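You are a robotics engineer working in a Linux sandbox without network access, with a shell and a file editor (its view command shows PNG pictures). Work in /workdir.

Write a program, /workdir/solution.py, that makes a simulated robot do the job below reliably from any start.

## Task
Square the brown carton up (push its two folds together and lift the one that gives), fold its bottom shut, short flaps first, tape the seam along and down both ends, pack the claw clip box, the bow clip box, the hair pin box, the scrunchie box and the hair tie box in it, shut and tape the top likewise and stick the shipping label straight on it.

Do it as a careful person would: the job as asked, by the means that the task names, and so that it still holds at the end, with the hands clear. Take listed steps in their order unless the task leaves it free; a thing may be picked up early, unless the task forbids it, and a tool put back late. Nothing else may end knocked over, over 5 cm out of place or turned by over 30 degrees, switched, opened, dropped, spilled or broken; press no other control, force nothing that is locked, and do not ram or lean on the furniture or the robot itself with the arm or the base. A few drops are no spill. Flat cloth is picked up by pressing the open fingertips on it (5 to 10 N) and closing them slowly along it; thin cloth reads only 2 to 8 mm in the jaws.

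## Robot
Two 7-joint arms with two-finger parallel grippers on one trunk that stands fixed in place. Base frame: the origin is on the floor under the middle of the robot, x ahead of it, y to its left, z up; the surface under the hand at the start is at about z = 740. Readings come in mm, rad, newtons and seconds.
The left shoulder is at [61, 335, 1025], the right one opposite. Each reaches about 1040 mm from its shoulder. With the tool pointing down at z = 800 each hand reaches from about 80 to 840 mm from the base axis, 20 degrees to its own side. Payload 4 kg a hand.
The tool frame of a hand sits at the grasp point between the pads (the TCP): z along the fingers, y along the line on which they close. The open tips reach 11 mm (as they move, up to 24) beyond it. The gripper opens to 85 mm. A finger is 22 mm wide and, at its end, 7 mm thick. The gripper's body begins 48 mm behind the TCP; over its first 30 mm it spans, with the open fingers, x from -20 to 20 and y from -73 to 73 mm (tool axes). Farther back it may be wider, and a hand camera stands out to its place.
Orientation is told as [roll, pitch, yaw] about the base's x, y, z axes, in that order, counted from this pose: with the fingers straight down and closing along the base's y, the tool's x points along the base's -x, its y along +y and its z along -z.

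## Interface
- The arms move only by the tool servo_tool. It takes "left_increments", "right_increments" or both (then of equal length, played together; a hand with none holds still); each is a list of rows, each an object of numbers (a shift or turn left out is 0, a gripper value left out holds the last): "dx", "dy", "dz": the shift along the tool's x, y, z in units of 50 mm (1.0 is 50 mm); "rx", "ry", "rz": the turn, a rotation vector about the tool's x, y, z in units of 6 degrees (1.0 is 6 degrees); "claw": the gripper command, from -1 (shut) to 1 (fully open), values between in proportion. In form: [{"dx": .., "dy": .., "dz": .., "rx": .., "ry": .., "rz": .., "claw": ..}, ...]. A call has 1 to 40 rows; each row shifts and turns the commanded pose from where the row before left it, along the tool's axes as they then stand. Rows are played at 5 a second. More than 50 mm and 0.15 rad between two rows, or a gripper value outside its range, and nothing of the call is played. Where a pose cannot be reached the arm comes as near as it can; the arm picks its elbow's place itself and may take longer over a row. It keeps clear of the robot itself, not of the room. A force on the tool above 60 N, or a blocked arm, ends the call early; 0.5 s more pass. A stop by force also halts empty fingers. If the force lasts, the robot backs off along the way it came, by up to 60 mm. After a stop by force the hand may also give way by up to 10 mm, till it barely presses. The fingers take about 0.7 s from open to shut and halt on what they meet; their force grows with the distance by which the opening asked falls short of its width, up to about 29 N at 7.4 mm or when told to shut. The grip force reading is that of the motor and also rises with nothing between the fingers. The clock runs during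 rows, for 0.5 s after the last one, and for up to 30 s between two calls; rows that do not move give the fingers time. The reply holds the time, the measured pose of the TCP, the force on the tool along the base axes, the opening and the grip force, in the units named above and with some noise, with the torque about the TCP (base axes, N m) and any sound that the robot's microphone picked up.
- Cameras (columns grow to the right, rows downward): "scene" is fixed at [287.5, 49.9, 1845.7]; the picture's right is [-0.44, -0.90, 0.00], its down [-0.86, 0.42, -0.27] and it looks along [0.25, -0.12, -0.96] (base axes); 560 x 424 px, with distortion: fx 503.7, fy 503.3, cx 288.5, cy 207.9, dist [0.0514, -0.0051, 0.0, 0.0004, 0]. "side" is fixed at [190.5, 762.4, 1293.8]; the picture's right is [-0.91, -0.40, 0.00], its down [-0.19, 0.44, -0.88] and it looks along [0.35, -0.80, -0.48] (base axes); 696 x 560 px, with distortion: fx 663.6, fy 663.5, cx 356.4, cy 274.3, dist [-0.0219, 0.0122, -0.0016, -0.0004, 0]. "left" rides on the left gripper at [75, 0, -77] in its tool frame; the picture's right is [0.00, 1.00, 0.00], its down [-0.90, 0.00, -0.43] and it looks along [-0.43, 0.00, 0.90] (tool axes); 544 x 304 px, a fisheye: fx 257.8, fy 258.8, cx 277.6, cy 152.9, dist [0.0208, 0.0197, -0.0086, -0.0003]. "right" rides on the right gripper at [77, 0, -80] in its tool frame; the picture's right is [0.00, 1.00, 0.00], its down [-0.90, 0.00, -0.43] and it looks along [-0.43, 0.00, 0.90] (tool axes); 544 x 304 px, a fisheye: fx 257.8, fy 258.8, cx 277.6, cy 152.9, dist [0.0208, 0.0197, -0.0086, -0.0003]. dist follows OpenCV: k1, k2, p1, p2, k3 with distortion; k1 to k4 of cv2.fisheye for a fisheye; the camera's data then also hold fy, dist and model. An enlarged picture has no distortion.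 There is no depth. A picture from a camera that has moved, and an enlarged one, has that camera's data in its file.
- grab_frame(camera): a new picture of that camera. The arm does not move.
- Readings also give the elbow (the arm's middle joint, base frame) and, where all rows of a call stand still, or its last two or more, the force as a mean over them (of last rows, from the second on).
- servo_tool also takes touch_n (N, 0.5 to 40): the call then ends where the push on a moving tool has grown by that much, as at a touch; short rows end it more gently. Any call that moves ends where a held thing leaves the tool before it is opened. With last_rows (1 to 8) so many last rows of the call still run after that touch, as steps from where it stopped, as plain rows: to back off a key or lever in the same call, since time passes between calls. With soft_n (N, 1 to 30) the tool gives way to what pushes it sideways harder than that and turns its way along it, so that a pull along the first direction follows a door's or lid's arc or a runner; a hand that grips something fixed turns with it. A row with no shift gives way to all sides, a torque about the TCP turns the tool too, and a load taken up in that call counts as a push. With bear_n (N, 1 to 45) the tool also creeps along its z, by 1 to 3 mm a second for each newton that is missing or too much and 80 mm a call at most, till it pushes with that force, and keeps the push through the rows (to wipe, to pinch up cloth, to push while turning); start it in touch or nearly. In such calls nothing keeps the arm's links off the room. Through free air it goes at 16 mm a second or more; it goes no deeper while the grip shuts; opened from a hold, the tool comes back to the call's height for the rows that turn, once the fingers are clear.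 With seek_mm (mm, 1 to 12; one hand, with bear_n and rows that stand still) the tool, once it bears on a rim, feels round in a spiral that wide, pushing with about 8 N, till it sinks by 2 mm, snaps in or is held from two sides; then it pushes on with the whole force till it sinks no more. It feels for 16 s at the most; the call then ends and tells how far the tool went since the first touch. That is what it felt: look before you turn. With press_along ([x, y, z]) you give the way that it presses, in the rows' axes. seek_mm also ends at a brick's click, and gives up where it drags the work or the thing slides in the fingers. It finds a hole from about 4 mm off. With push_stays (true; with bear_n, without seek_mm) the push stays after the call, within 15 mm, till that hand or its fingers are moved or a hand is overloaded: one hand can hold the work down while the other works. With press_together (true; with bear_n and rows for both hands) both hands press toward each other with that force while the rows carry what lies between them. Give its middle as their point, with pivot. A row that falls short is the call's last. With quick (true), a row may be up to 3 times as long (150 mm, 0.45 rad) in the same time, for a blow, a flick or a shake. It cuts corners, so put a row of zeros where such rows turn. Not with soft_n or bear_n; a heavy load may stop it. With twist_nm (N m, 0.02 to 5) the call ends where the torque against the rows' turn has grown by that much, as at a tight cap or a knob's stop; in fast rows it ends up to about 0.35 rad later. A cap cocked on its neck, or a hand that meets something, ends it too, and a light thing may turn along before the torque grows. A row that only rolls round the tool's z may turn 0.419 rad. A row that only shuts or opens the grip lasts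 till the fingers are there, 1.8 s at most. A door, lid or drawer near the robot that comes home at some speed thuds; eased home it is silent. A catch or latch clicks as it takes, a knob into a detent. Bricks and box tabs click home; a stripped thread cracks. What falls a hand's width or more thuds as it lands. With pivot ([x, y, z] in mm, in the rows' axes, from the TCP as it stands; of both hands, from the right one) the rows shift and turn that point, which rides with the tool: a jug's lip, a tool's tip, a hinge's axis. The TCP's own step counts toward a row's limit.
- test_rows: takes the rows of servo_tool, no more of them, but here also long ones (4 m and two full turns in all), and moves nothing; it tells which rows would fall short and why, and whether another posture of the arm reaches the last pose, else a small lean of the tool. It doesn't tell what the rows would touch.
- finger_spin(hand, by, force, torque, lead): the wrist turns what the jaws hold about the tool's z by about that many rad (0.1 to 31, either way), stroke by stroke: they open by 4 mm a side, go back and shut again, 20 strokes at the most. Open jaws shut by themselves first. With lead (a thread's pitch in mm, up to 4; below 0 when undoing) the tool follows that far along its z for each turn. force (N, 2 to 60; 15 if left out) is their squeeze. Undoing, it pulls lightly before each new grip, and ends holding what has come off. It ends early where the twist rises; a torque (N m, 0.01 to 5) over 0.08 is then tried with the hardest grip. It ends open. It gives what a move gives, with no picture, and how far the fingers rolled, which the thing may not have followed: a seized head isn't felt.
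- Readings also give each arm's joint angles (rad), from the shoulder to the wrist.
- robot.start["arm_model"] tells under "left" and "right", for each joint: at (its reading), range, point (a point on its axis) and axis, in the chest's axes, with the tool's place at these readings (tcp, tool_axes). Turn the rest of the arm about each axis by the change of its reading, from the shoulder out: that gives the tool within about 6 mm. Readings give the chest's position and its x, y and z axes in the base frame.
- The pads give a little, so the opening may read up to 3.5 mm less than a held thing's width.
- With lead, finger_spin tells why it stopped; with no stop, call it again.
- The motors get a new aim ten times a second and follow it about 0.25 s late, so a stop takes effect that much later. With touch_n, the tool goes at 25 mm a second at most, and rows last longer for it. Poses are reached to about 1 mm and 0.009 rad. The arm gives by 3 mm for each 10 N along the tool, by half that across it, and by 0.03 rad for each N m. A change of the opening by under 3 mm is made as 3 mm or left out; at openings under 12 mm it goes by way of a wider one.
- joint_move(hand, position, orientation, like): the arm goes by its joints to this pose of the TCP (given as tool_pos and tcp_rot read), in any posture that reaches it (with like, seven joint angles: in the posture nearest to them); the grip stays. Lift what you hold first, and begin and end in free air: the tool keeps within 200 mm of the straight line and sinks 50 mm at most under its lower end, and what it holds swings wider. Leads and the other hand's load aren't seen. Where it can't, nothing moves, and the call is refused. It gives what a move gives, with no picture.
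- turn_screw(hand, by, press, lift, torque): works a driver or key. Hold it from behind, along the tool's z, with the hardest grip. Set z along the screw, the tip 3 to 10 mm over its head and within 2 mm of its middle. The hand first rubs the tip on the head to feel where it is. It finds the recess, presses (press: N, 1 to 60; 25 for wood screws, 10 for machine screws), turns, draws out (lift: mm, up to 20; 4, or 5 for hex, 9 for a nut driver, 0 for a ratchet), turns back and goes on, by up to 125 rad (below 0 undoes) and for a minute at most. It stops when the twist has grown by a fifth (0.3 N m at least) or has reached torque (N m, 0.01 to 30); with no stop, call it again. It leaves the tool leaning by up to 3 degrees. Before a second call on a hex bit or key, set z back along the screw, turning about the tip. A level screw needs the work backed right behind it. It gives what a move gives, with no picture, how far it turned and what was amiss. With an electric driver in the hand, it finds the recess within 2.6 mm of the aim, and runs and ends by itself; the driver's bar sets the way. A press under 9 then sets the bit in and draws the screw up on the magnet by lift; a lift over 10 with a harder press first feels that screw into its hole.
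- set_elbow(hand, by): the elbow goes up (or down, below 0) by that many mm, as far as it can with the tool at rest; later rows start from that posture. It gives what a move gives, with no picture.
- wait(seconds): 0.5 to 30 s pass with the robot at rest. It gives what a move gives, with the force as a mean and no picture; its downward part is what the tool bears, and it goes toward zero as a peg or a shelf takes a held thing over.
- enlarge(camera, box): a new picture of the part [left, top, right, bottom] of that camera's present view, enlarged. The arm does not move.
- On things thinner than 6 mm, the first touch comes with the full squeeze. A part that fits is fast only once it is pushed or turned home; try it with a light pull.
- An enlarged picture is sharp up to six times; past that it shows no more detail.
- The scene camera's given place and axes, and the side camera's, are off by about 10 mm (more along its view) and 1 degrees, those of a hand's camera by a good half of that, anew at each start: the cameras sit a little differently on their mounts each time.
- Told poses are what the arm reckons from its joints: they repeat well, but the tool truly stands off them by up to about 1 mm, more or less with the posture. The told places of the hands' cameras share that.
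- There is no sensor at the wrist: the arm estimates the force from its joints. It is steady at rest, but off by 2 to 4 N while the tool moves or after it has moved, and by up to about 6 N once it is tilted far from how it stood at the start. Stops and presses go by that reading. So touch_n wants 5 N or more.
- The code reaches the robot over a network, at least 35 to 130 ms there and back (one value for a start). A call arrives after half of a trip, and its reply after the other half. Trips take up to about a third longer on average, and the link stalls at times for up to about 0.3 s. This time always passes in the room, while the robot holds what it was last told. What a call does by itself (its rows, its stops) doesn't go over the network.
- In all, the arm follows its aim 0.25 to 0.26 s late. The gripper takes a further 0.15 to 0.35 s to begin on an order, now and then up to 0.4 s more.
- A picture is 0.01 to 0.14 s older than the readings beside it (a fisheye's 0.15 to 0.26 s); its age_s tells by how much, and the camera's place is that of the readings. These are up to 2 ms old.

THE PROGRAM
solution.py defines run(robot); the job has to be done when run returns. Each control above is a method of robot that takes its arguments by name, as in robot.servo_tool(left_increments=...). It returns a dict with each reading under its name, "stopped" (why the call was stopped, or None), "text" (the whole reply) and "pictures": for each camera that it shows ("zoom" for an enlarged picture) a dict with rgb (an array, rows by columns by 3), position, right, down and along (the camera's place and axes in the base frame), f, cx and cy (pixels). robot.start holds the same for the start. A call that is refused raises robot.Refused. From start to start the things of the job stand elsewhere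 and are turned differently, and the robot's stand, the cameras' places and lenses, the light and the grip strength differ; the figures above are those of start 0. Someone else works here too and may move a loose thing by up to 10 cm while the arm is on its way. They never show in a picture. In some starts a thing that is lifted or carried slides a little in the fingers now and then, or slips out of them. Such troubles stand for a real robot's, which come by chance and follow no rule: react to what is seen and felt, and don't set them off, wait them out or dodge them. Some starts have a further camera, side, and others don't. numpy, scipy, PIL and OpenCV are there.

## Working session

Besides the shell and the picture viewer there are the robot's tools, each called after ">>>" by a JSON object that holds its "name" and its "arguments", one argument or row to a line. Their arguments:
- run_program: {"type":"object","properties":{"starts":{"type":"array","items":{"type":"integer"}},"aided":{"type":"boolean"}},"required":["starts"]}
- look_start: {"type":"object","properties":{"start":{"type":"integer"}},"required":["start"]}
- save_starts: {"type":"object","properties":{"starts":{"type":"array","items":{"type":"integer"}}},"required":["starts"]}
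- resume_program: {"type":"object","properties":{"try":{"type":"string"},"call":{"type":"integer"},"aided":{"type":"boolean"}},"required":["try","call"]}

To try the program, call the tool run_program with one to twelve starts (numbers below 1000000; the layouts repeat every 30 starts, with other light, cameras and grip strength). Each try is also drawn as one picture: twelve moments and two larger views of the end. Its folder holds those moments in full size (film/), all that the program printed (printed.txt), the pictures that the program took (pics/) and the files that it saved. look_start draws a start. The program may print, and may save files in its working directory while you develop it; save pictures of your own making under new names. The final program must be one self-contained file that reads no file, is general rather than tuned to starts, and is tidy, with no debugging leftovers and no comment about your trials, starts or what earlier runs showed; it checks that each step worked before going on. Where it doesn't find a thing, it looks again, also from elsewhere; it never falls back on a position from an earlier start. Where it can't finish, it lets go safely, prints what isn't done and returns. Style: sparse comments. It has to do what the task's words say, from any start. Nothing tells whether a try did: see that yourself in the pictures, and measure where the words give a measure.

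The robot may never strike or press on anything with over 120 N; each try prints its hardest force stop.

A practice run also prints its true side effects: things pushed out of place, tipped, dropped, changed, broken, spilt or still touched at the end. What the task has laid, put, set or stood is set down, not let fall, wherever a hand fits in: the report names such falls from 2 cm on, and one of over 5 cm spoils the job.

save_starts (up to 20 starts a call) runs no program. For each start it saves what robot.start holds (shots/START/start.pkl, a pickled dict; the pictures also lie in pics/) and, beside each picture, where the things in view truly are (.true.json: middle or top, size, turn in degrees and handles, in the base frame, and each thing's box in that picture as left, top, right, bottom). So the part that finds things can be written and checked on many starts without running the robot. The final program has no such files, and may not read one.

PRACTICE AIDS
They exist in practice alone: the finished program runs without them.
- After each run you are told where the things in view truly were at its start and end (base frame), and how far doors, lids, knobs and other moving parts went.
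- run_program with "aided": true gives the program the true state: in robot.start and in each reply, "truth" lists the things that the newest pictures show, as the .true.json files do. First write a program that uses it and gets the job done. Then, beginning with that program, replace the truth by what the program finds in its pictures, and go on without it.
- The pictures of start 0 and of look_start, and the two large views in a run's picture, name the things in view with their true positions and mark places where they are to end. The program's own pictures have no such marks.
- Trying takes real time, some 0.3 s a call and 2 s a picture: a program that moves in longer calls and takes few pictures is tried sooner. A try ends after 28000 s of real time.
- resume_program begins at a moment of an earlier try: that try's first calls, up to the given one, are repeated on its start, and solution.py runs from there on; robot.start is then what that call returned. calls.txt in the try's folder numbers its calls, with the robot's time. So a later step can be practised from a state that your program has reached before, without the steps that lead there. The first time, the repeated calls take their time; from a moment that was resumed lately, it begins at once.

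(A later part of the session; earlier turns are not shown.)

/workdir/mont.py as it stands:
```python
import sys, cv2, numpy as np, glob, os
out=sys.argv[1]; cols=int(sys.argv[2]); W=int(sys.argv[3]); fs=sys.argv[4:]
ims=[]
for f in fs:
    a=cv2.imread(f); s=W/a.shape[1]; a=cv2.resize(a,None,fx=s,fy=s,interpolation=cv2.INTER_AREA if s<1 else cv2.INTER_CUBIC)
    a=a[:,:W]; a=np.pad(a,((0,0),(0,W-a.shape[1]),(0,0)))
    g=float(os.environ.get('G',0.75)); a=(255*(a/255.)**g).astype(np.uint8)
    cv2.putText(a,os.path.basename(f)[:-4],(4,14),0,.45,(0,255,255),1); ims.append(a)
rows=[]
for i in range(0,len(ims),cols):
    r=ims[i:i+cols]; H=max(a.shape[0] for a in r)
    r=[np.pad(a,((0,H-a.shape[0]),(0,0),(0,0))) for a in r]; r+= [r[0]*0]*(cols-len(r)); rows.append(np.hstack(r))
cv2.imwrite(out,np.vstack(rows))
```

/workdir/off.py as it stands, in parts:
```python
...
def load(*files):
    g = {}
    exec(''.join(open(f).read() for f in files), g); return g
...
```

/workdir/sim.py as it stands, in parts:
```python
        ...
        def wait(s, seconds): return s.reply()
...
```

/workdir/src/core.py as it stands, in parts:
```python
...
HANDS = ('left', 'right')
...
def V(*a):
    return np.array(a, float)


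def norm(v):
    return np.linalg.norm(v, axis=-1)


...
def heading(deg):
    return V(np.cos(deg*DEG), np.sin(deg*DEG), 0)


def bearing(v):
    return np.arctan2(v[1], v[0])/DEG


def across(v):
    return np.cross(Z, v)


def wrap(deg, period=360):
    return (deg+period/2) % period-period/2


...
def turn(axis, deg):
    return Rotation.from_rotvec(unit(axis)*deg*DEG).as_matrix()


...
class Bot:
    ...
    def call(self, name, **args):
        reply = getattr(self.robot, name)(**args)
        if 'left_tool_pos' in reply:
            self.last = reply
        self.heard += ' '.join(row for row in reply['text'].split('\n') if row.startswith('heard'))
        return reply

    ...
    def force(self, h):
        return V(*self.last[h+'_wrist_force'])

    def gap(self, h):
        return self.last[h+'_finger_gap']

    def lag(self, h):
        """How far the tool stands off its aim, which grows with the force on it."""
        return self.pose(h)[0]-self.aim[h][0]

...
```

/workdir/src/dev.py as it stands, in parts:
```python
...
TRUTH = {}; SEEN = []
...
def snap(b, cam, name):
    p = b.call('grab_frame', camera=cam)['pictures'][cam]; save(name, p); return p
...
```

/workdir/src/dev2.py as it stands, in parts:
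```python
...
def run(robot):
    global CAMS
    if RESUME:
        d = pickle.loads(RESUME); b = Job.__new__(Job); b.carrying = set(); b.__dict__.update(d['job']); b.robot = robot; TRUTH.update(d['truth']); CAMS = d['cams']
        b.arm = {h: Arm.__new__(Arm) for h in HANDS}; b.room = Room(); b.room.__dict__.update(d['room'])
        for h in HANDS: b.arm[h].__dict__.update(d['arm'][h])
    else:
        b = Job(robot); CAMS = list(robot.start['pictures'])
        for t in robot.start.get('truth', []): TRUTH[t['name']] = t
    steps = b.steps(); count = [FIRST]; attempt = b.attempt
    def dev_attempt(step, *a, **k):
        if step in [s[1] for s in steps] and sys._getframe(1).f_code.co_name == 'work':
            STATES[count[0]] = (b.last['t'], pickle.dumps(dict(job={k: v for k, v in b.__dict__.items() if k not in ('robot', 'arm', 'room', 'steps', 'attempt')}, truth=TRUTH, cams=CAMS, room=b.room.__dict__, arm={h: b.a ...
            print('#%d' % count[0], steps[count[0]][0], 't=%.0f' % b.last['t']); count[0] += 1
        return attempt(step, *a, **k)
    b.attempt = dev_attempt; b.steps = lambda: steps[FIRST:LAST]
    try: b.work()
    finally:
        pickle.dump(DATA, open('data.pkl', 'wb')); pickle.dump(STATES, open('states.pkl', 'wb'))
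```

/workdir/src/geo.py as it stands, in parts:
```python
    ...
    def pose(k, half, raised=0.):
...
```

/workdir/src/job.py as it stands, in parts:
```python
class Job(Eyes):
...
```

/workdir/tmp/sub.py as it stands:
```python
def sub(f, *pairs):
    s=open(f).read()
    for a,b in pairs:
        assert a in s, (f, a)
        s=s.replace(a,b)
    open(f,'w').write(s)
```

View /workdir/tmp/m.png

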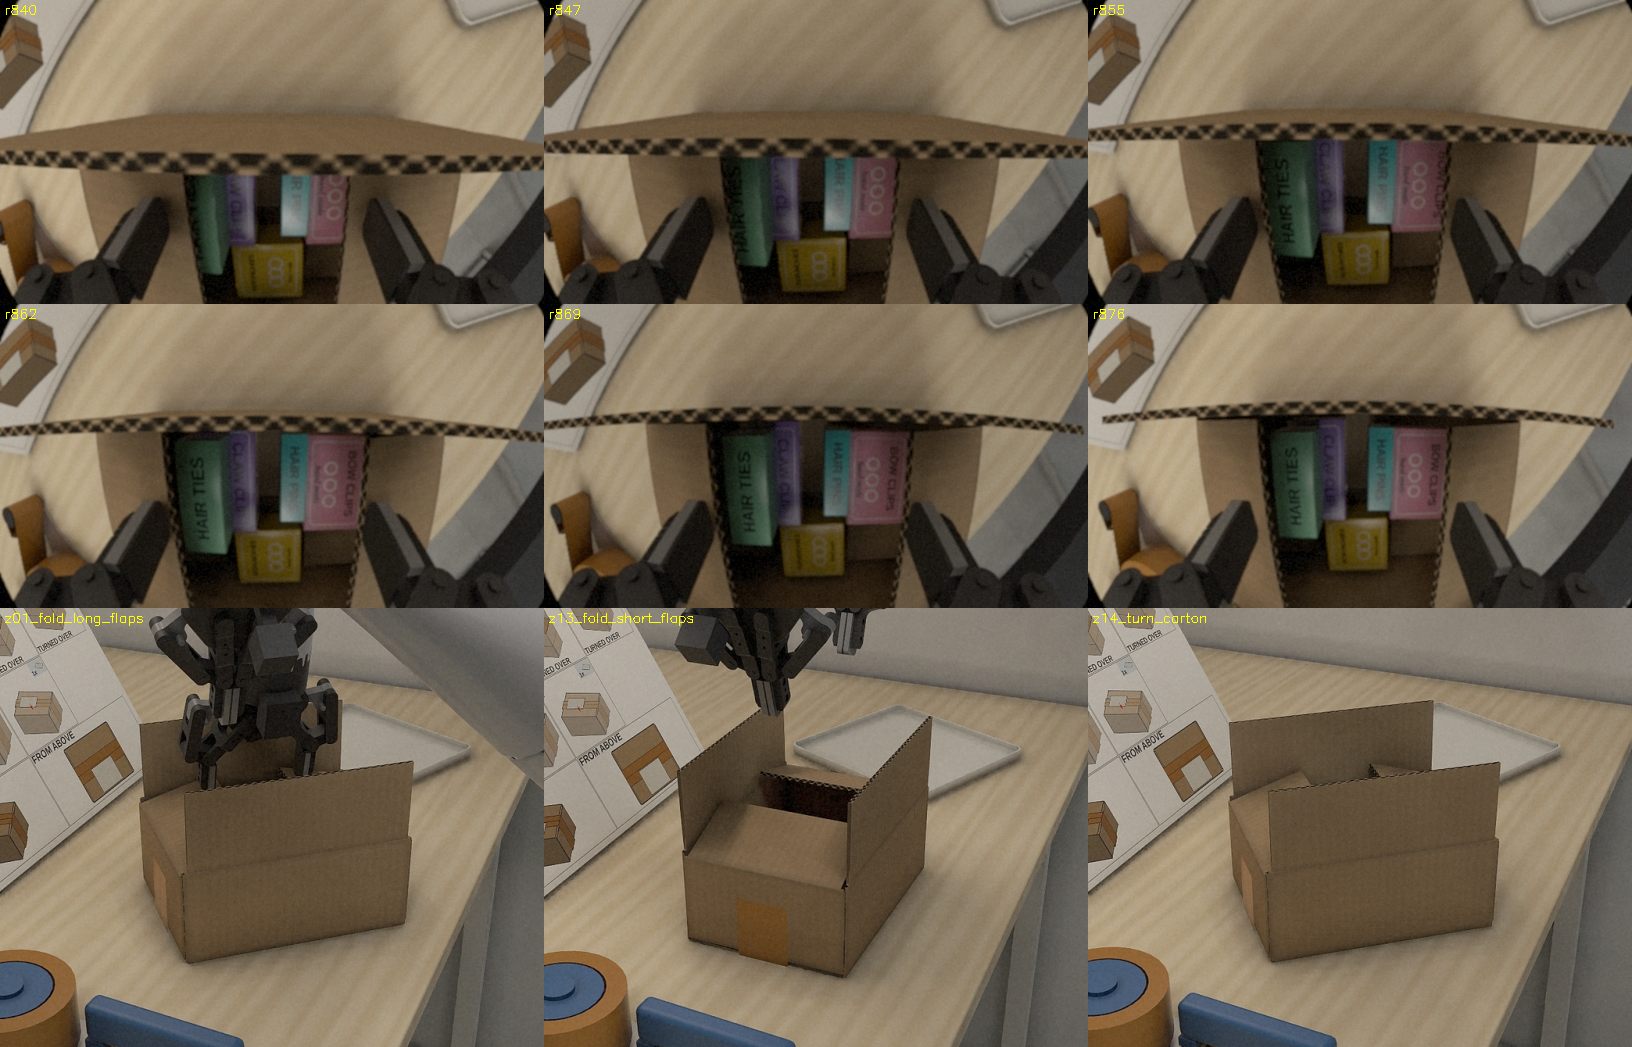

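```bash
cd /workdir && cat > tmp/t1.py <<'EOF'
import pickle, numpy as np
exec(open('src/core.py').read()); exec(open('src/cam.py').read())
np.set_printoptions(precision=1, suppress=True)
for n in ('r840','r876'):
    c=pickle.load(open(f'runs/051_start0/{n}.pkl','rb'))
    R=np.column_stack([np.cross(c['right'],c['along']),c['right'],c['along']]) @ turn(Y,25.5)
    print(n,c['position'],R, 'tcp',c['position']-R@V(77,0,-80))
d=pickle.load(open('runs/051_start0/data.pkl','rb'))
for k,t in d[-1]['truth'].items():
    if 'top flap' in k or 'inside' in k: print(k,t)
EOF
python3 tmp/t1.py; grep -n "" runs/049_start0/calls.txt | sed -n 380,428p | cut -c1-100; sed -n 1,12p runs/049_start0/printed.txt
```

```text
r840 [ 587.5 -129.7  957. ] [[ 0.6 -0.8  0.2]
 [-0.7 -0.7 -0.2]
 [ 0.3  0.  -1. ]] tcp [551.8 -88.9 860.1]
r876 [ 581.4 -123.2  991.3] [[ 0.6 -0.8  0.2]
 [-0.7 -0.7 -0.2]
 [ 0.3  0.  -1. ]] tcp [545.7 -82.5 894.4]
brown carton inside {'name': 'brown carton inside', 'top': [526.0, -60.0, 748.0], 'size': [198.0, 138.0], 'yaw': -139.0}
brown carton left top flap {'name': 'brown carton left top flap', 'centre': [582.0, -12.0, 850.0], 'handles': [[564.0, -29.0, 866.0]], 'moves': 'turns', 'axis': [0.67, -0.74, 0.0], 'pivot': [606.0, 9.0, 829.0], 'now': 57.1, 'shut_open': [90.0, 0.0]}
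brown carton front top flap {'name': 'brown carton front top flap', 'centre': [577.0, -119.0, 871.0], 'handles': [[577.0, -119.0, 901.0]], 'moves': 'turns', 'axis': [-0.76, -0.65, 0.0], 'pivot': [576.0, -118.0, 833.0], 'now': -1.4, 'shut_open': [90.0, 0.0]}
brown carton right top flap {'name': 'brown carton right top flap', 'centre': [468.0, -109.0, 849.0], 'handles': [[487.0, -92.0, 865.0]], 'moves': 'turns', 'axis': [-0.67, 0.74, 0.0], 'pivot': [444.0, -130.0, 829.0], 'now': 58.2, 'shut_open': [90.0, 0.0]}
brown carton back top flap {'name': 'brown carton back top flap', 'centre': [474.0, -3.0, 871.0], 'handles': [[473.0, -3.0, 901.0]], 'moves': 'turns', 'axis': [0.76, 0.65, 0.0], 'pivot': [474.0, -3.0, 833.0], 'now': -0.5, 'shut_open': [90.0, 0.0]}
380:380 776.4 s grab_frame
381:381 776.5 s enlarge
382:382 776.5 s grab_frame
383:383 777.4 s servo_tool
384:384 779.8 s servo_tool
385:385 780.8 s wait
386:386 780.8 s grab_frame
387:387 785.5 s servo_tool
388:388 786.5 s servo_tool
389:389 788.2 s servo_tool
390:390 790.4 s servo_tool
391:391 791.7 s servo_tool
392:392 797.5 s servo_tool
393:393 799.9 s servo_tool
394:394 802.2 s servo_tool
395:395 803.5 s servo_tool
396:396 805.4 s servo_tool
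397:397 805.5 s grab_frame
398:398 805.6 s enlarge
399:399 805.6 s grab_frame
400:400 810.1 s servo_tool
401:401 813.4 s servo_tool
402:402 814.5 s wait
403:403 814.5 s grab_frame
404:404 823.5 s joint_move
405:405 824.8 s servo_tool
406:406 829.1 s servo_tool
407:407 836.1 s servo_tool
408:408 848.7 s wait
409:409 851.8 s servo_tool
410:410 851.8 s grab_frame
411:411 851.9 s enlarge
412:412 852.0 s grab_frame
413:413 854.2 s servo_tool
414:414 855.8 s servo_tool
415:415 857.3 s servo_tool
416:416 858.2 s servo_tool
417:417 859.8 s servo_tool
418:418 864.3 s servo_tool
419:419 865.0 s servo_tool
420:420 866.4 s servo_tool
421:421 867.3 s servo_tool
422:422 868.9 s servo_tool
423:423 873.3 s servo_tool
424:424 876.5 s servo_tool
425:425 877.5 s wait
426:426 877.6 s grab_frame
427:427 877.6 s grab_frame
428:428 877.7 s enlarge
#6 tape the bottom t=348
    carton off [ 6. -5.  0.] -2.0
hold_seam t=363 l[1,-1,0] r[0,0,7] bbf=90 bw=91 fbf=90 lbf=90 lw=89 rbf=90 rw=89 | c[484,-4,861] y-142 t90
take_gun t=389 l[4,-3,-3] r[0,0,8] bbf=90 bw=91 fbf=90 lbf=90 lw=89 rbf=90 rw=89 | c[484,-4,861] y-142 t90
    grip slant 20 -> 20.7 [-180.6   30.     3.2] 22.1 28.6
run_tape t=462 l[0,0,-5] r[2,-3,-1] bbf=90 bw=91 fbf=90 lbf=90 lw=89 rbf=90 rw=89 | c[482,-5,861] y-141 t90
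put_gun_back t=482 l[0,-1,0] r[1,-1,-3] bbf=90 bw=91 fbf=90 lbf=90 lw=89 rbf=90 rw=89 | c[482,-5,861] y-141 t90
    carton off [-1.  0.  0.] 1.0
#7 stand it upright t=508
    carton off [-1.  0.  0.] 1.0
turn_carton t=543 l[1,-1,0] r[2,-2,-2] bbf=90 bw=91 fbf=90 lbf=90 lw=89 rbf=90 rw=89 | c[447,-60,861] y-89 t90
    carton off [0. 0. 0.] 1.0
```

```bash
cd /workdir && cat > tmp/t2.py <<'EOF'
import pickle, numpy as np,sys
exec(open('src/core.py').read())
np.set_printoptions(precision=1, suppress=True)
for r in sys.argv[1:]:
    S=pickle.load(open(f'runs/{r}/states.pkl','rb'))
    for k,(t,s) in S.items():
        j=pickle.loads(s)['job']
        print(r,k,'%.0f'%t,[V(*j['last'][h+'_tool_pos'])-j['aim'][h][0] for h in HANDS])
EOF
python3 tmp/t2.py 048_start0 049_start0 051_start0
```

```text
048_start0 3 207 [array([ 0.2, -0.1, -0.1]), array([-0.1, -0.4,  0.2])]
048_start0 4 252 [array([-0.4,  0.9,  0.2]), array([-0.6,  0. ,  0.8])]
048_start0 5 278 [array([-0.2,  0.9,  0.5]), array([ 1.4, -0.4,  1. ])]
048_start0 6 348 [array([-0.7,  0.3, -0.7]), array([ 0.4, -0.3,  0.4])]
049_start0 6 348 [array([-0.7,  0.3, -0.7]), array([ 0.4, -0.3,  0.4])]
049_start0 7 508 [array([-1.3, -0.9, -0.7]), array([-0.4, -0.5, -0.1])]
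049_start0 8 635 [array([ 0. , -0.8, -1.7]), array([ 0.1, -0.1, -0.4])]
049_start0 9 675 [array([ 0.5, -0.9,  0.1]), array([ 0.2, -0.8, -0.8])]
049_start0 10 710 [array([ 0.4, -0.8,  0.1]), array([ 0.4, -0.4,  0.9])]
049_start0 11 740 [array([ 0.5, -0.9,  0.1]), array([-0.3, -0.7, -0.4])]
049_start0 12 776 [array([ 0.5, -0.9,  0.1]), array([-1.2,  0.3, -0.2])]
049_start0 13 805 [array([ 0.4, -0.8,  0.2]), array([ 0. ,  0. , -0.8])]
049_start0 14 852 [array([0.4, 0.1, 0.9]), array([-0.5,  0.5,  1.4])]
049_start0 15 878 [array([-0.7, -0.4,  0.5]), array([0.8, 0.6, 1.3])]
049_start0 16 941 [array([-0.6,  0.5,  0.3]), array([0.1, 0.7, 1.7])]
051_start0 15 878 [array([-0.7, -0.4,  0.5]), array([0.8, 0.6, 1.3])]
```

```bash
cd /workdir && cat > tmp/t3.py <<'EOF'
import pickle, numpy as np,sys
exec(open('src/core.py').read())
np.set_printoptions(precision=1, suppress=True)
S=pickle.load(open(f'runs/{sys.argv[1]}/states.pkl','rb'))
for k,(t,s) in S.items():
    if k<8: continue
    T=pickle.loads(s)['truth']; i=T['brown carton inside']; t=-heading(i['yaw']); g=across(t)
    print(k,i['top'],i['yaw'],' | '.join('%s %.0f %.0f z%.0f y%.0f t%.0f'%(n[:6],(V(*b['centre'])-i['top'])@t,(V(*b['centre'])-i['top'])@g,b['centre'][2],wrap(b['yaw']-bearing(g),180),b['tilt']) for n,b in T.items() if n.endswith(' box') and norm(V(*b['centre'])-i['top'])<130))
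EOF
python3 tmp/t3.py 049_start0; cat build.py; python3 mont.py tmp/m.png 3 600 runs/049_start0/z0[789]*.png runs/049_start0/z1[05]*.png
```

```text
8 [527.0, -58.0, 748.0] -90.0 
9 [531.0, -45.0, 748.0] -90.0 claw c 24 -23 z763 y-2 t7
10 [532.0, -62.0, 748.0] -91.0 claw c 33 -23 z764 y0 t0 | bow cl -47 -22 z760 y1 t0
11 [532.0, -62.0, 748.0] -91.0 claw c 30 -24 z764 y0 t9 | bow cl -47 -22 z760 y1 t0 | hair p -5 -26 z782 y0 t45
12 [532.0, -62.0, 748.0] -91.0 claw c 30 -24 z764 y0 t10 | bow cl -49 -22 z760 y1 t0 | hair p -7 -26 z781 y0 t42 | scrunc 4 44 z777 y-5 t48
13 [532.0, -62.0, 748.0] -91.0 claw c 31 -24 z764 y0 t8 | bow cl -59 -21 z760 y0 t0 | hair p -20 -26 z763 y0 t79 | scrunc 4 44 z777 y-5 t48 | hair t 5 -27 z795 y1 t0
14 [532.0, -62.0, 748.0] -91.0 claw c 31 -24 z764 y-1 t10 | bow cl -58 -21 z760 y0 t0 | hair p -19 -26 z763 y0 t79 | scrunc 6 43 z777 y-5 t48 | hair t 6 -28 z795 y0 t1
15 [527.0, -58.0, 748.0] -141.0 claw c 31 -24 z764 y0 t10 | bow cl -58 -21 z760 y1 t0 | hair p -19 -25 z763 y0 t79 | scrunc 5 44 z777 y-4 t48 | hair t 6 -27 z795 y1 t1
16 [527.0, -58.0, 748.0] -141.0 claw c 7 -90 z764 y-28 t2 | bow cl -73 -45 z760 y-28 t0 | hair p -40 -68 z763 y-28 t80 | scrunc 14 -18 z777 y-33 t49 | hair t -15 -82 z794 y-29 t2
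"""python3 build.py [truth|real|final] [KEY=VALUE ...] [resume=RUN:STEP]"""
import sys, glob, pickle, re, py_compile
mode = sys.argv[1]
files = dict(truth='core cam dev layouts geo eyes see_truth job dev2', real='core cam dev geo vision see job dev2', final='core cam geo vision see job')[mode].split()
s = ''.join(open(f'/workdir/src/{f}.py').read() for f in files)
for a in sys.argv[2:]:
    k, v = a.split('=', 1)
    if k == 'resume':
        r, n = v.split(':'); d = glob.glob(f'/workdir/runs/{r}*')[0]; t, blob = pickle.load(open(d+'/states.pkl', 'rb'))[int(n)]
        s += f'RESUME = {blob!r}\nFIRST = {n}\n'; print(d, 't', t)
        print(''.join([l for l in open(d+'/calls.txt') if any(abs(float(x)-t) < .11 for x in re.findall(r'\d+\.\d+', l)[:1])][-3:]))
    elif k == 'add': s += open(v).read()
    else: s += f'{k} = {v}\n'
open('/workdir/solution.py', 'w').write(s); py_compile.compile('/workdir/solution.py', doraise=True)
```

View /workdir/tmp/m.png

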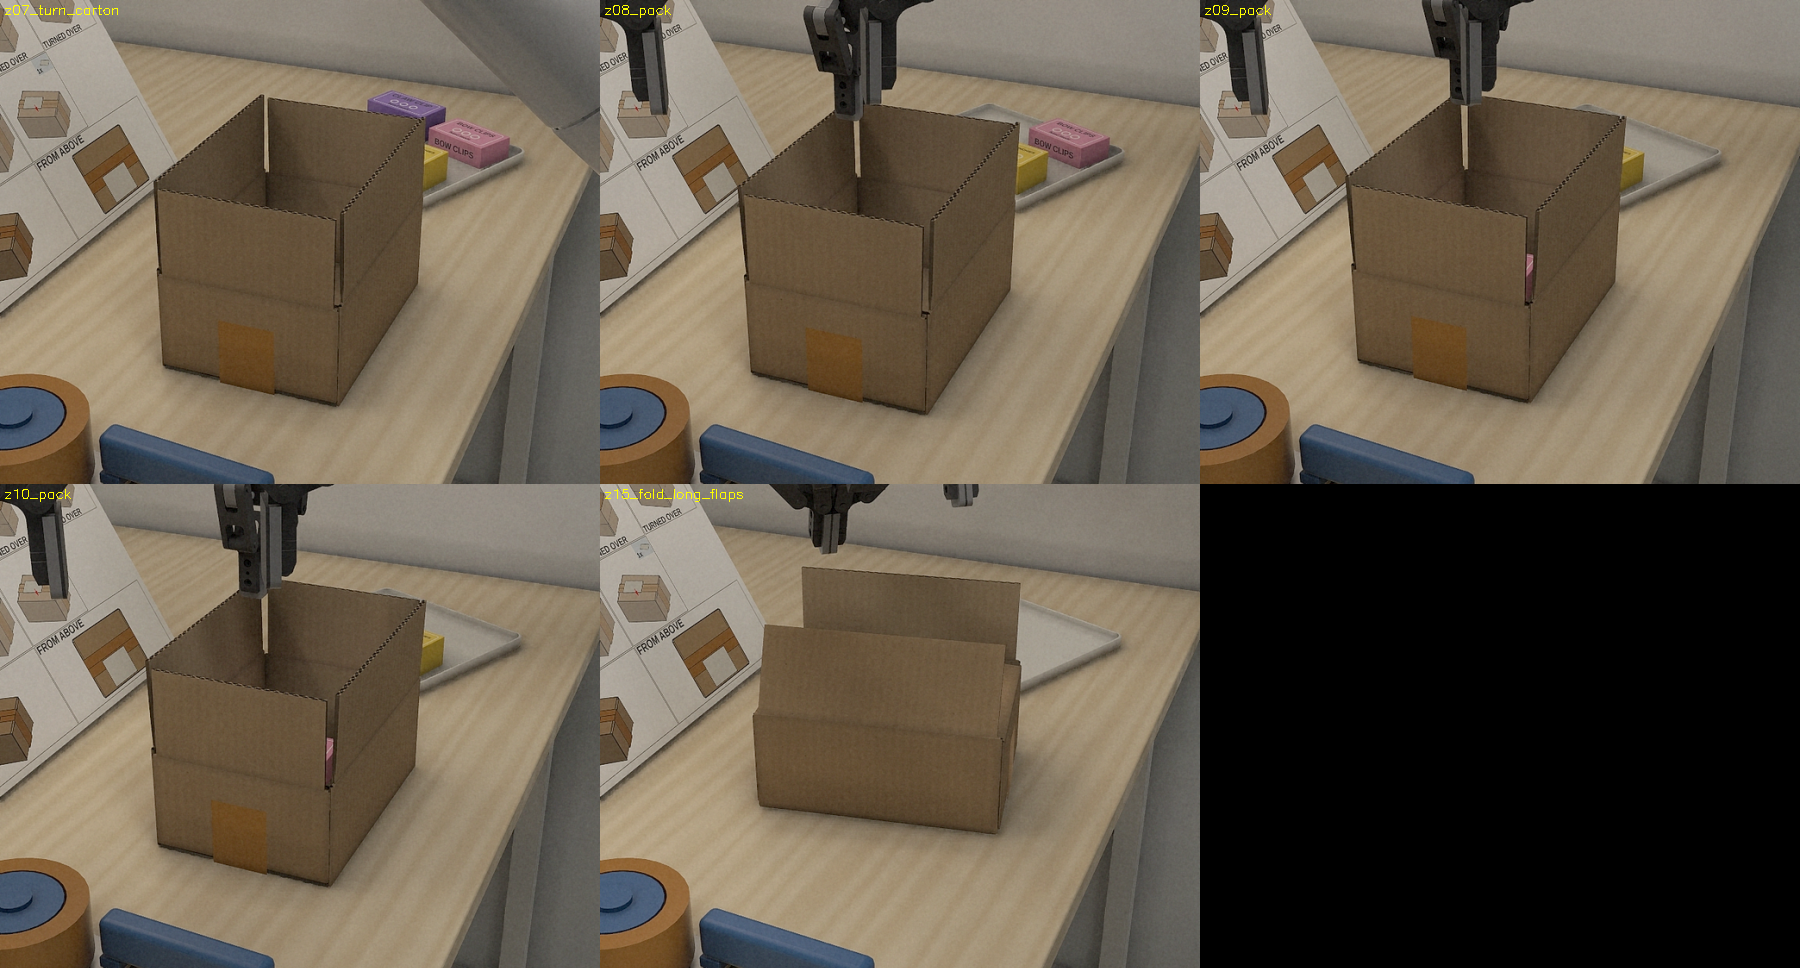

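```bash
cd /workdir && cat > tmp/ed.py <<'EOF'
from sub import sub
sub('src/dev2.py',("""        for h in HANDS: b.arm[h].__dict__.update(d['arm'][h])
""","""        for h in HANDS: b.arm[h].__dict__.update(d['arm'][h])
        b.wait(.5)
        for h in HANDS:
            if norm(b.lag(h)) > 3 and norm(b.force(h)) < 5: print('RESYNC', h, b.lag(h)); b.aim[h] = b.pose(h)
"""))
EOF
PYTHONPATH=tmp python3 tmp/ed.py
cat > exp/e30.py <<'EOF'

_play = Job.play
def play(self, paths, gaps, **k):
    r = _play(self, paths, gaps, **k)
    if 'pack' in [f.name for f in traceback.extract_stack()] and norm((self.aim['right'][0]-self.place)[:2]) < 90 and self.aim['right'][0][2] < 900:
        self.call('grab_frame', camera='scene'); t = -self.axis; g = across(t); T = TRUTH; p = self.pose('right')[0]
        rel = lambda q: '%.0f %.0f z%.0f' % ((V(*q)-self.place) @ t, (V(*q)-self.place) @ g, q[2])
        snap(self, 'right', 'r%04d' % (self.last['t']*10))
        print('  tcp', rel(p), 'gap %.0f' % self.gap('right'), self.force('right'), 'carton', rel(T['brown carton inside']['top']), [n[:4]+' '+rel(b['centre'])+' t%.0f' % b['tilt'] for n, b in T.items() if n.endswith(' box') and norm(V(*b['centre'])-self.place) < 130], r)
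    return r
Job.play = play
LAST = 10
EOF
python3 build.py truth add=exp/e30.py resume=049:8
```

```text
/workdir/runs/049_start0 t 635.2
298 635.2 s wait
299 635.3 s grab_frame
300 635.3 s grab_frame
```

>>> {"name": "resume_program", "arguments": {
  "try": "049_start0",
  "call": 300,
  "aided": true
}}

```text
start 0: the program ran to its end; ended at 743 s after 89 calls; force stops 1, the hardest at 62 N; side effects: none; picture: runs/052_start0/film.png
truly, at the start (base frame, mm): brown carton middle [535.0, -16.0, 742.0], turned -103.0 degrees; claw clip box middle [573.0, -518.0, 761.0], turned 158.0 degrees; brown carton inside top [496.0, -7.0, 818.0], turned -103.0 degrees; bow clip box middle [484.0, -477.0, 757.0], turned 153.0 degrees; hair pin box middle [604.0, -458.0, 754.0], turned 154.0 degrees; scrunchie box middle [520.0, -380.0, 761.0], turned 160.0 degrees; hair tie box middle [628.0, -398.0, 758.0], turned 157.0 degrees; shipping label middle [596.0, 381.0, 815.0], turned -107.0 degrees; white order tray middle [556.0, -439.0, 747.0], turned 156.0 degrees; brown carton left wall middle [542.0, 14.0, 748.0], turned to 2.0 degrees (shut 90.0, open 0.0); brown carton left bottom flap middle [464.0, 32.0, 748.0], turned to 0.0 degrees (shut 90.0, open 0.0); blue tape gun middle [596.0, 210.0, 769.0], turned -3.0 degrees; brown carton left top flap middle [619.0, -5.0, 748.0], turned to 0.0 degrees (shut 90.0, open 0.0); brown carton front bottom flap middle [453.0, 4.0, 742.0], turned to 0.0 degrees (shut 90.0, open 0.0); brown carton front top flap middle [616.0, -35.0, 742.0], turned to 0.0 degrees (shut 90.0, open 0.0); brown carton right top flap middle [572.0, -209.0, 744.0], turned to -0.0 degrees (shut 90.0, open 0.0)
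truly, at the end (base frame, mm): brown carton middle [610.0, -73.0, 787.0], turned -90.0 degrees; claw clip box middle [554.0, -82.0, 761.0], turned -179.0 degrees; brown carton inside top [533.0, -73.0, 748.0], turned -90.0 degrees; bow clip box middle [556.0, -146.0, 772.0], turned -180.0 degrees; hair pin box middle [607.0, -453.0, 754.0], turned 154.0 degrees; scrunchie box middle [524.0, -375.0, 761.0], turned 160.0 degrees; hair tie box middle [632.0, -394.0, 758.0], turned 157.0 degrees; shipping label middle [596.0, 381.0, 815.0], turned -107.0 degrees; brown carton right top flap middle [534.0, -165.0, 864.0], turned to 25.1 degrees (shut 90.0, open 0.0); white order tray middle [559.0, -434.0, 747.0], turned 156.0 degrees; label feeder middle [629.0, 371.0, 793.0], turned -107.0 degrees; brown carton left top flap middle [533.0, 32.0, 867.0], turned to 1.2 degrees (shut 90.0, open 0.0); brown carton right wall middle [534.0, -181.0, 788.0], turned to 89.1 degrees (shut 90.0, open 0.0); brown carton back top flap middle [456.0, -76.0, 871.0], turned to -1.3 degrees (shut 90.0, open 0.0); blue tape gun middle [597.0, 209.0, 769.0], turned -3.0 degrees; brown carton front top flap middle [611.0, -73.0, 871.0], turned to -1.3 degrees (shut 90.0, open 0.0)
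truly, parts that move: brown carton left wall turns from 90 (shut) to 0 (open) degrees: 2 at the start, 2 to 89.1 on the way, 89.1 at the end; brown carton left bottom flap turns from 90 (shut) to 0 (open) degrees: 0 at the start, 0 to 90 on the way, 89.7 at the end; brown carton left top flap turns from 90 (shut) to 0 (open) degrees: 0 at the start, 0 to 1.8 on the way, 1.2 at the end; brown carton front bottom flap turns from 90 (shut) to 0 (open) degrees: 0 at the start, 0 to 90.3 on the way, 89.9 at the end; brown carton front top flap turns from 90 (shut) to 0 (open) degrees: 0 at the start, -9.6 to 0.5 on the way, -1.3 at the end; brown carton right top flap turns from 90 (shut) to 0 (open) degrees: -0 at the start, -0 to 66.6 on the way, 25.1 at the end; brown carton back bottom flap turns from 90 (shut) to 0 (open) degrees: 52.2 at the start, 52.2 to 90.1 on the way, 89.9 at the end; brown carton right bottom flap turns from 90 (shut) to 0 (open) degrees: 88.1 at the start, 88.1 to 90 on the way, 89.7 at the end
#8 pack the claw clip box t=639
  tcp 32 -26 z831 gap 45 [ 2.4 -1.  -2.4] carton -1 2 z748 ['claw 32 -25 z809 t0'] False
    STOP stopped in row 3 (right hand): the force on the tool changed by as much as was a t=664 [1.4, 0.8, 1.0] [-0.5, -0.2, -2.2]
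  tcp 33 -27 z825 gap 45 [-0.5 -0.2 -2.2] carton -1 2 z748 ['claw 33 -25 z803 t0'] True
  tcp 32 -27 z825 gap 58 [ 0.9  0.7 -2.5] carton -1 3 z748 ['claw 13 -24 z763 t5'] False
  tcp 32 -27 z856 gap 58 [-0.7 -1.8 -2.7] carton -1 3 z748 ['claw 13 -24 z763 t5'] False
  tcp -16 -29 z824 gap 30 [1.9 0.9 7. ] carton -8 2 z748 ['claw 6 -24 z763 t5'] False
  tcp -11 -32 z798 gap 35 [-0.9  4.8 18.7] carton -9 2 z748 ['claw 1 -23 z762 t5'] False
  tcp 22 -29 z786 gap 35 [ 1.7 -4.5  5.3] carton 24 -5 z748 ['claw 33 -25 z762 t5'] False
  tcp 20 -28 z784 gap 36 [1.7 2.5 5.7] carton 25 -5 z748 ['claw 31 -24 z762 t5'] False
  tcp 20 -28 z784 gap 36 [1.7 2.5 5.7] carton 25 -5 z748 ['claw 31 -24 z762 t5'] False
  tcp 17 -27 z820 gap 29 [-0.1  0.3 -1.2] carton 25 -5 z748 ['claw 31 -24 z762 t5'] False
pack t=680 l[2,0,2] r[2,-2,-2] bw=91 fbf=90 ftf=-2 ltf=1 lw=89 rw=89 | c[609,-33,787] y-90 t90
#9 pack the bow clip box t=680
  tcp -26 -28 z849 gap 51 [-9.6  5.2 44.1] carton 8 -6 z795 ['claw 8 -25 z811 t32', 'bow  -27 -28 z836 t4'] False
    STOP stopped in row 3 (right hand): the force on the tool passed its limit at 62 N (t t=700 [1.3, 0.5, 0.1] [0.6, 0.6, 1.5]
pack t=700 l[1,0,0] r[1,1,2] bbf=90 bw=91 fbf=90 ftf=-1 lbf=90 rbf=90 rtf=64 rw=89 | c[609,-66,827] y-89 t89
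pack: stopped in row 3 (right hand): the force on the tool passed its limit at 62 N (the readings are from after the stop); the commanded pose is now the measured one
    stage right margin 1
pack t=718 l[1,-1,0] r[0,0,-1] bbf=90 btf=-1 bw=91 ftf=-1 ltf=1 rbf=90 rtf=25 rw=89 | c[610,-73,787] y-90 t90
pack: the right arm has no clear way
    stage right margin 1
pack t=733 l[2,2,1] r[0,1,-1] bbf=90 btf=-1 bw=91 ftf=-1 ltf=1 rbf=90 rtf=25 rw=89 | c[610,-73,787] y-90 t90
pack: the right arm has no clear way
Not done: pack the bow clip box
```

```bash
cd /workdir && ls exp; for r in 045 046 047 048; do echo == $r; grep -v "^    " runs/${r}_start0/printed.txt | cut -c1-170 | tail -22; done
```

```text
e1.py
e10.py
e11.py
e12.py
e13.py
e14.py
e15.py
e16.py
e17.py
e18.py
e19.py
e2.py
e20.py
e21.py
e22.py
e23.py
e24.py
e25.py
e26.py
e27.py
e28.py
e29.py
e3.py
e30.py
e4.py
e4b.py
e5.py
e5b.py
e6.py
e6b.py
e6c.py
e7.py
e8.py
e9.py
== 045
#1 square the carton up t=54
0 0 0  13N/4:2.0 t0 20N/4:2.0 t0 27N/5:2.0 t0 33N/6:2.0 t0 rest 2.0
0 0 10  18N/-3:2.0 t1 26N/-1:2.0 t1 32N/-1:2.0 t1 38N/-1:2.0 t1 rest 2.0
0 0 25  19N/0:2.0 t3 26N/1:2.0 t3 32N/0:2.0 t3 36N/1:2.0 t3 rest 2.0
10 10 10  14N/-3:2.0 t0 20N/-1:2.0 t1 25N/-1:2.0 t1 29N/-4:2.0 t1 rest 2.0
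-10 -10 10  14N/-3:2.0 t1 22N/-2:2.0 t1 27N/-1:2.0 t1 33N/-1:2.1 t1 rest 2.0
10 -10 10  13N/-2:2.0 t1 21N/-1:2.1 t1 27N/-1:5.0 t0 rest 2.0
-10 10 10  15N/-3:2.0 t0 23N/-3:3.1 t1 29N/-2:2.9 t1 33N/-3:2.7 t1 rest 2.0
25 25 10  12N/-4:2.0 t1 17N/-2:2.0 t1 0N/-2:2.0 t0 1N/-1:2.0 t0 rest 2.0
== 046
#1 square the carton up t=54
(15, -1.5, -1.5) fz 4 3 14N/-5:2.0 19N/-4:2.0 24N/-3:2.0 28N/0:6.4 rest 2.0
(15, 0, 0) fz 2 -1 13N/-1:2.0 17N/-2:2.0 21N/-1:7.0 rest 2.0
(15, 1.5, 1.5) fz 0 -1 12N/-2:2.0 16N/-2:2.0 22N/-1:2.0 27N/-0:2.1 32N/0:2.1 rest 2.0
(10, -1.5, -1.5) fz 3 2 11N/-2:2.0 16N/-1:2.0 21N/1:2.0 27N/2:6.0 rest 2.0
(10, 0, 0) fz 1 -1 12N/-3:2.0 17N/-1:2.0 22N/-1:2.0 28N/-1:2.1 32N/0:2.1 rest 2.0
(10, 1.5, 1.5) fz 0 1 14N/-1:2.0 18N/-0:2.0 21N/0:2.1 27N/-1:2.1 32N/-1:2.1 rest 2.0
(10, 3, 3) fz 0 -3 1N/-3:2.0 1N/-2:2.0 3N/-2:2.0 2N/-1:2.0 4N/-2:2.0 rest 2.0
(10, 0, 3) fz 2 -0 12N/-4:2.0 17N/-2:2.0 22N/-2:2.1 27N/-1:6.8 rest 2.0
(10, 3, 0) fz 2 2 1N/-2:2.0 2N/-2:2.0 1N/-2:2.0 3N/-3:2.0 2N/-0:2.0 rest 2.0
(6, 0, 0) fz 0 15 0N/-2:2.0 -1N/-1:2.0 1N/-1:2.0 0N/-1:2.0 -0N/-0:2.0 rest 2.0
== 047
set_creases t=153 l[-1,-2,1] r[0,0,-2] bw=92 lw=88 rw=88 | c[530,-52,742] y-104 t0
#2 turn it bottom up t=159
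turn_carton t=207 l[0,1,0] r[1,-1,-2] bw=90 lw=90 rw=90 | c[449,-59,861] y-90 t90
#3 fold the short bottom flaps t=207
fold 5 t=228 l[1,1,1] r[4,-3,-1] bw=91 lbf=5 lw=89 rbf=5 rw=89 | c[448,-58,862] y-90 t90
fold 10 t=230 l[0,4,0] r[2,-3,0] bw=91 lbf=10 lw=89 rbf=10 rw=89 | c[449,-58,863] y-90 t90
fold 20 t=232 l[1,3,0] r[1,-5,-2] bw=91 lbf=19 lw=89 rbf=19 rw=89 | c[449,-58,865] y-90 t90
fold 40 t=235 l[2,5,1] r[1,-5,0] bw=91 lbf=40 lw=89 rbf=37 rw=89 | c[449,-57,861] y-90 t90
fold 60 t=238 l[-1,3,2] r[2,-3,2] bw=91 lbf=58 lw=89 rbf=57 rw=89 | c[449,-57,861] y-90 t90
at 125 hold 1 t=243 l[0,0,5] r[4,0,4] bw=91 lbf=119 lw=89 rbf=121 rw=89 | c[449,-57,861] y-90 t90
   rest t=247 l[0,-1,0] r[3,0,-2] bw=91 lbf=66 lw=89 rbf=66 rw=89 | c[448,-57,861] y-90 t90
at 125 hold 1 t=251 l[1,0,3] r[1,1,3] bw=91 lbf=121 lw=89 rbf=123 rw=89 | c[448,-57,861] y-90 t90
   rest t=255 l[0,-1,1] r[2,0,0] bw=91 lbf=70 lw=89 rbf=71 rw=89 | c[448,-57,861] y-90 t90
at 125 hold 30 t=289 l[2,0,4] r[4,0,1] bw=91 lbf=121 lw=89 rbf=122 rw=89 | c[448,-57,861] y-90 t90
   rest t=292 l[0,-2,0] r[1,1,-2] bw=91 lbf=73 lw=89 rbf=73 rw=89 | c[448,-57,861] y-90 t90
at 125 hold 90 t=387 l[0,1,4] r[2,1,1] bw=91 lbf=122 lw=89 rbf=122 rw=89 | c[448,-57,861] y-90 t90
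   rest t=391 l[1,-2,0] r[2,0,-1] bw=91 lbf=73 lw=89 rbf=74 rw=89 | c[448,-57,861] y-90 t90
at 150 hold 1 t=396 l[1,-4,4] r[0,2,-1] bw=92 lbf=147 lw=88 rbf=149 rw=88 | c[449,-57,861] y-89 t90
   rest t=401 l[2,-1,-1] r[2,-1,-1] bw=92 lbf=84 lw=88 rbf=85 rw=88 | c[449,-57,861] y-89 t90
at 165 hold 1 t=408 l[1,-7,5] r[3,8,4] bw=92 lbf=159 lw=88 rbf=158 rw=88 | c[449,-57,861] y-89 t90
   rest t=413 l[0,-3,0] r[2,0,-2] bw=92 lbf=93 lw=88 rbf=93 rw=88 | c[449,-57,861] y-89 t90
   later t=444 l[0,-2,0] r[2,0,-2] bw=92 lbf=93 lw=88 rbf=93 rw=88 | c[449,-57,861] y-89 t90
== 048
#3 fold the short bottom flaps t=207
fold_short_flaps t=252 l[0,-1,-2] r[3,0,-2] bw=90 lbf=74 lw=90 rbf=72 rw=90 | c[447,-62,861] y-90 t90
#4 turn it for taping t=252
turn_carton t=278 l[0,-1,-1] r[1,0,-3] bw=90 lbf=74 lw=90 rbf=72 rw=90 | c[475,-1,861] y-140 t90
#5 fold the long bottom flaps t=278
  left 19 t=304 l[1,0,7] r[0,-1,-2] btf=3 bw=91 fbf=50 lbf=92 lw=89 rbf=92 rw=89 | c[478,-3,861] y-140 t90
  left 14 t=314 l[-1,-1,14] r[0,2,-2] bw=93 fbf=90 ftf=2 lbf=90 lw=87 rbf=90 | c[478,-5,861] y-140 t90
  right 19 t=334 l[3,0,0] r[2,0,4] bbf=53 bw=90 fbf=50 lbf=87 lw=90 rbf=88 rw=90 | c[476,-9,861] y-140 t90
  right 14 t=337 l[4,-1,0] r[0,-3,16] bbf=90 btf=2 bw=91 fbf=50 lbf=90 rbf=90 rw=89 | c[477,-9,861] y-140 t90
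fold_long_flaps t=348 l[4,0,0] r[2,1,-3] bbf=52 bw=91 fbf=50 lbf=88 lw=89 rbf=88 rw=89 | c[476,-9,861] y-140 t90
#6 tape the bottom t=348
hold_seam t=356 l[3,1,0] r[2,-1,-2] bbf=52 bw=91 fbf=50 lbf=88 lw=89 rbf=88 rw=89 | c[476,-9,861] y-140 t90
tape_seam: the right arm has no clear way
hold_seam t=366 l[2,-2,1] r[1,0,0] bbf=52 bw=91 fbf=50 lbf=88 lw=89 rbf=88 rw=89 | c[476,-9,861] y-140 t90
tape_seam: the right arm has no clear way
hold_seam t=374 l[2,0,0] r[3,0,-2] bbf=52 bw=91 fbf=50 lbf=88 lw=89 rbf=88 rw=89 | c[476,-9,861] y-140 t90
tape_seam: the right arm has no clear way
Not done: tape the bottom, stand it upright, pack the claw clip box, pack the bow clip box, pack the hair pin box, pack the scrunchie box, pack the hair tie box, fold the
```

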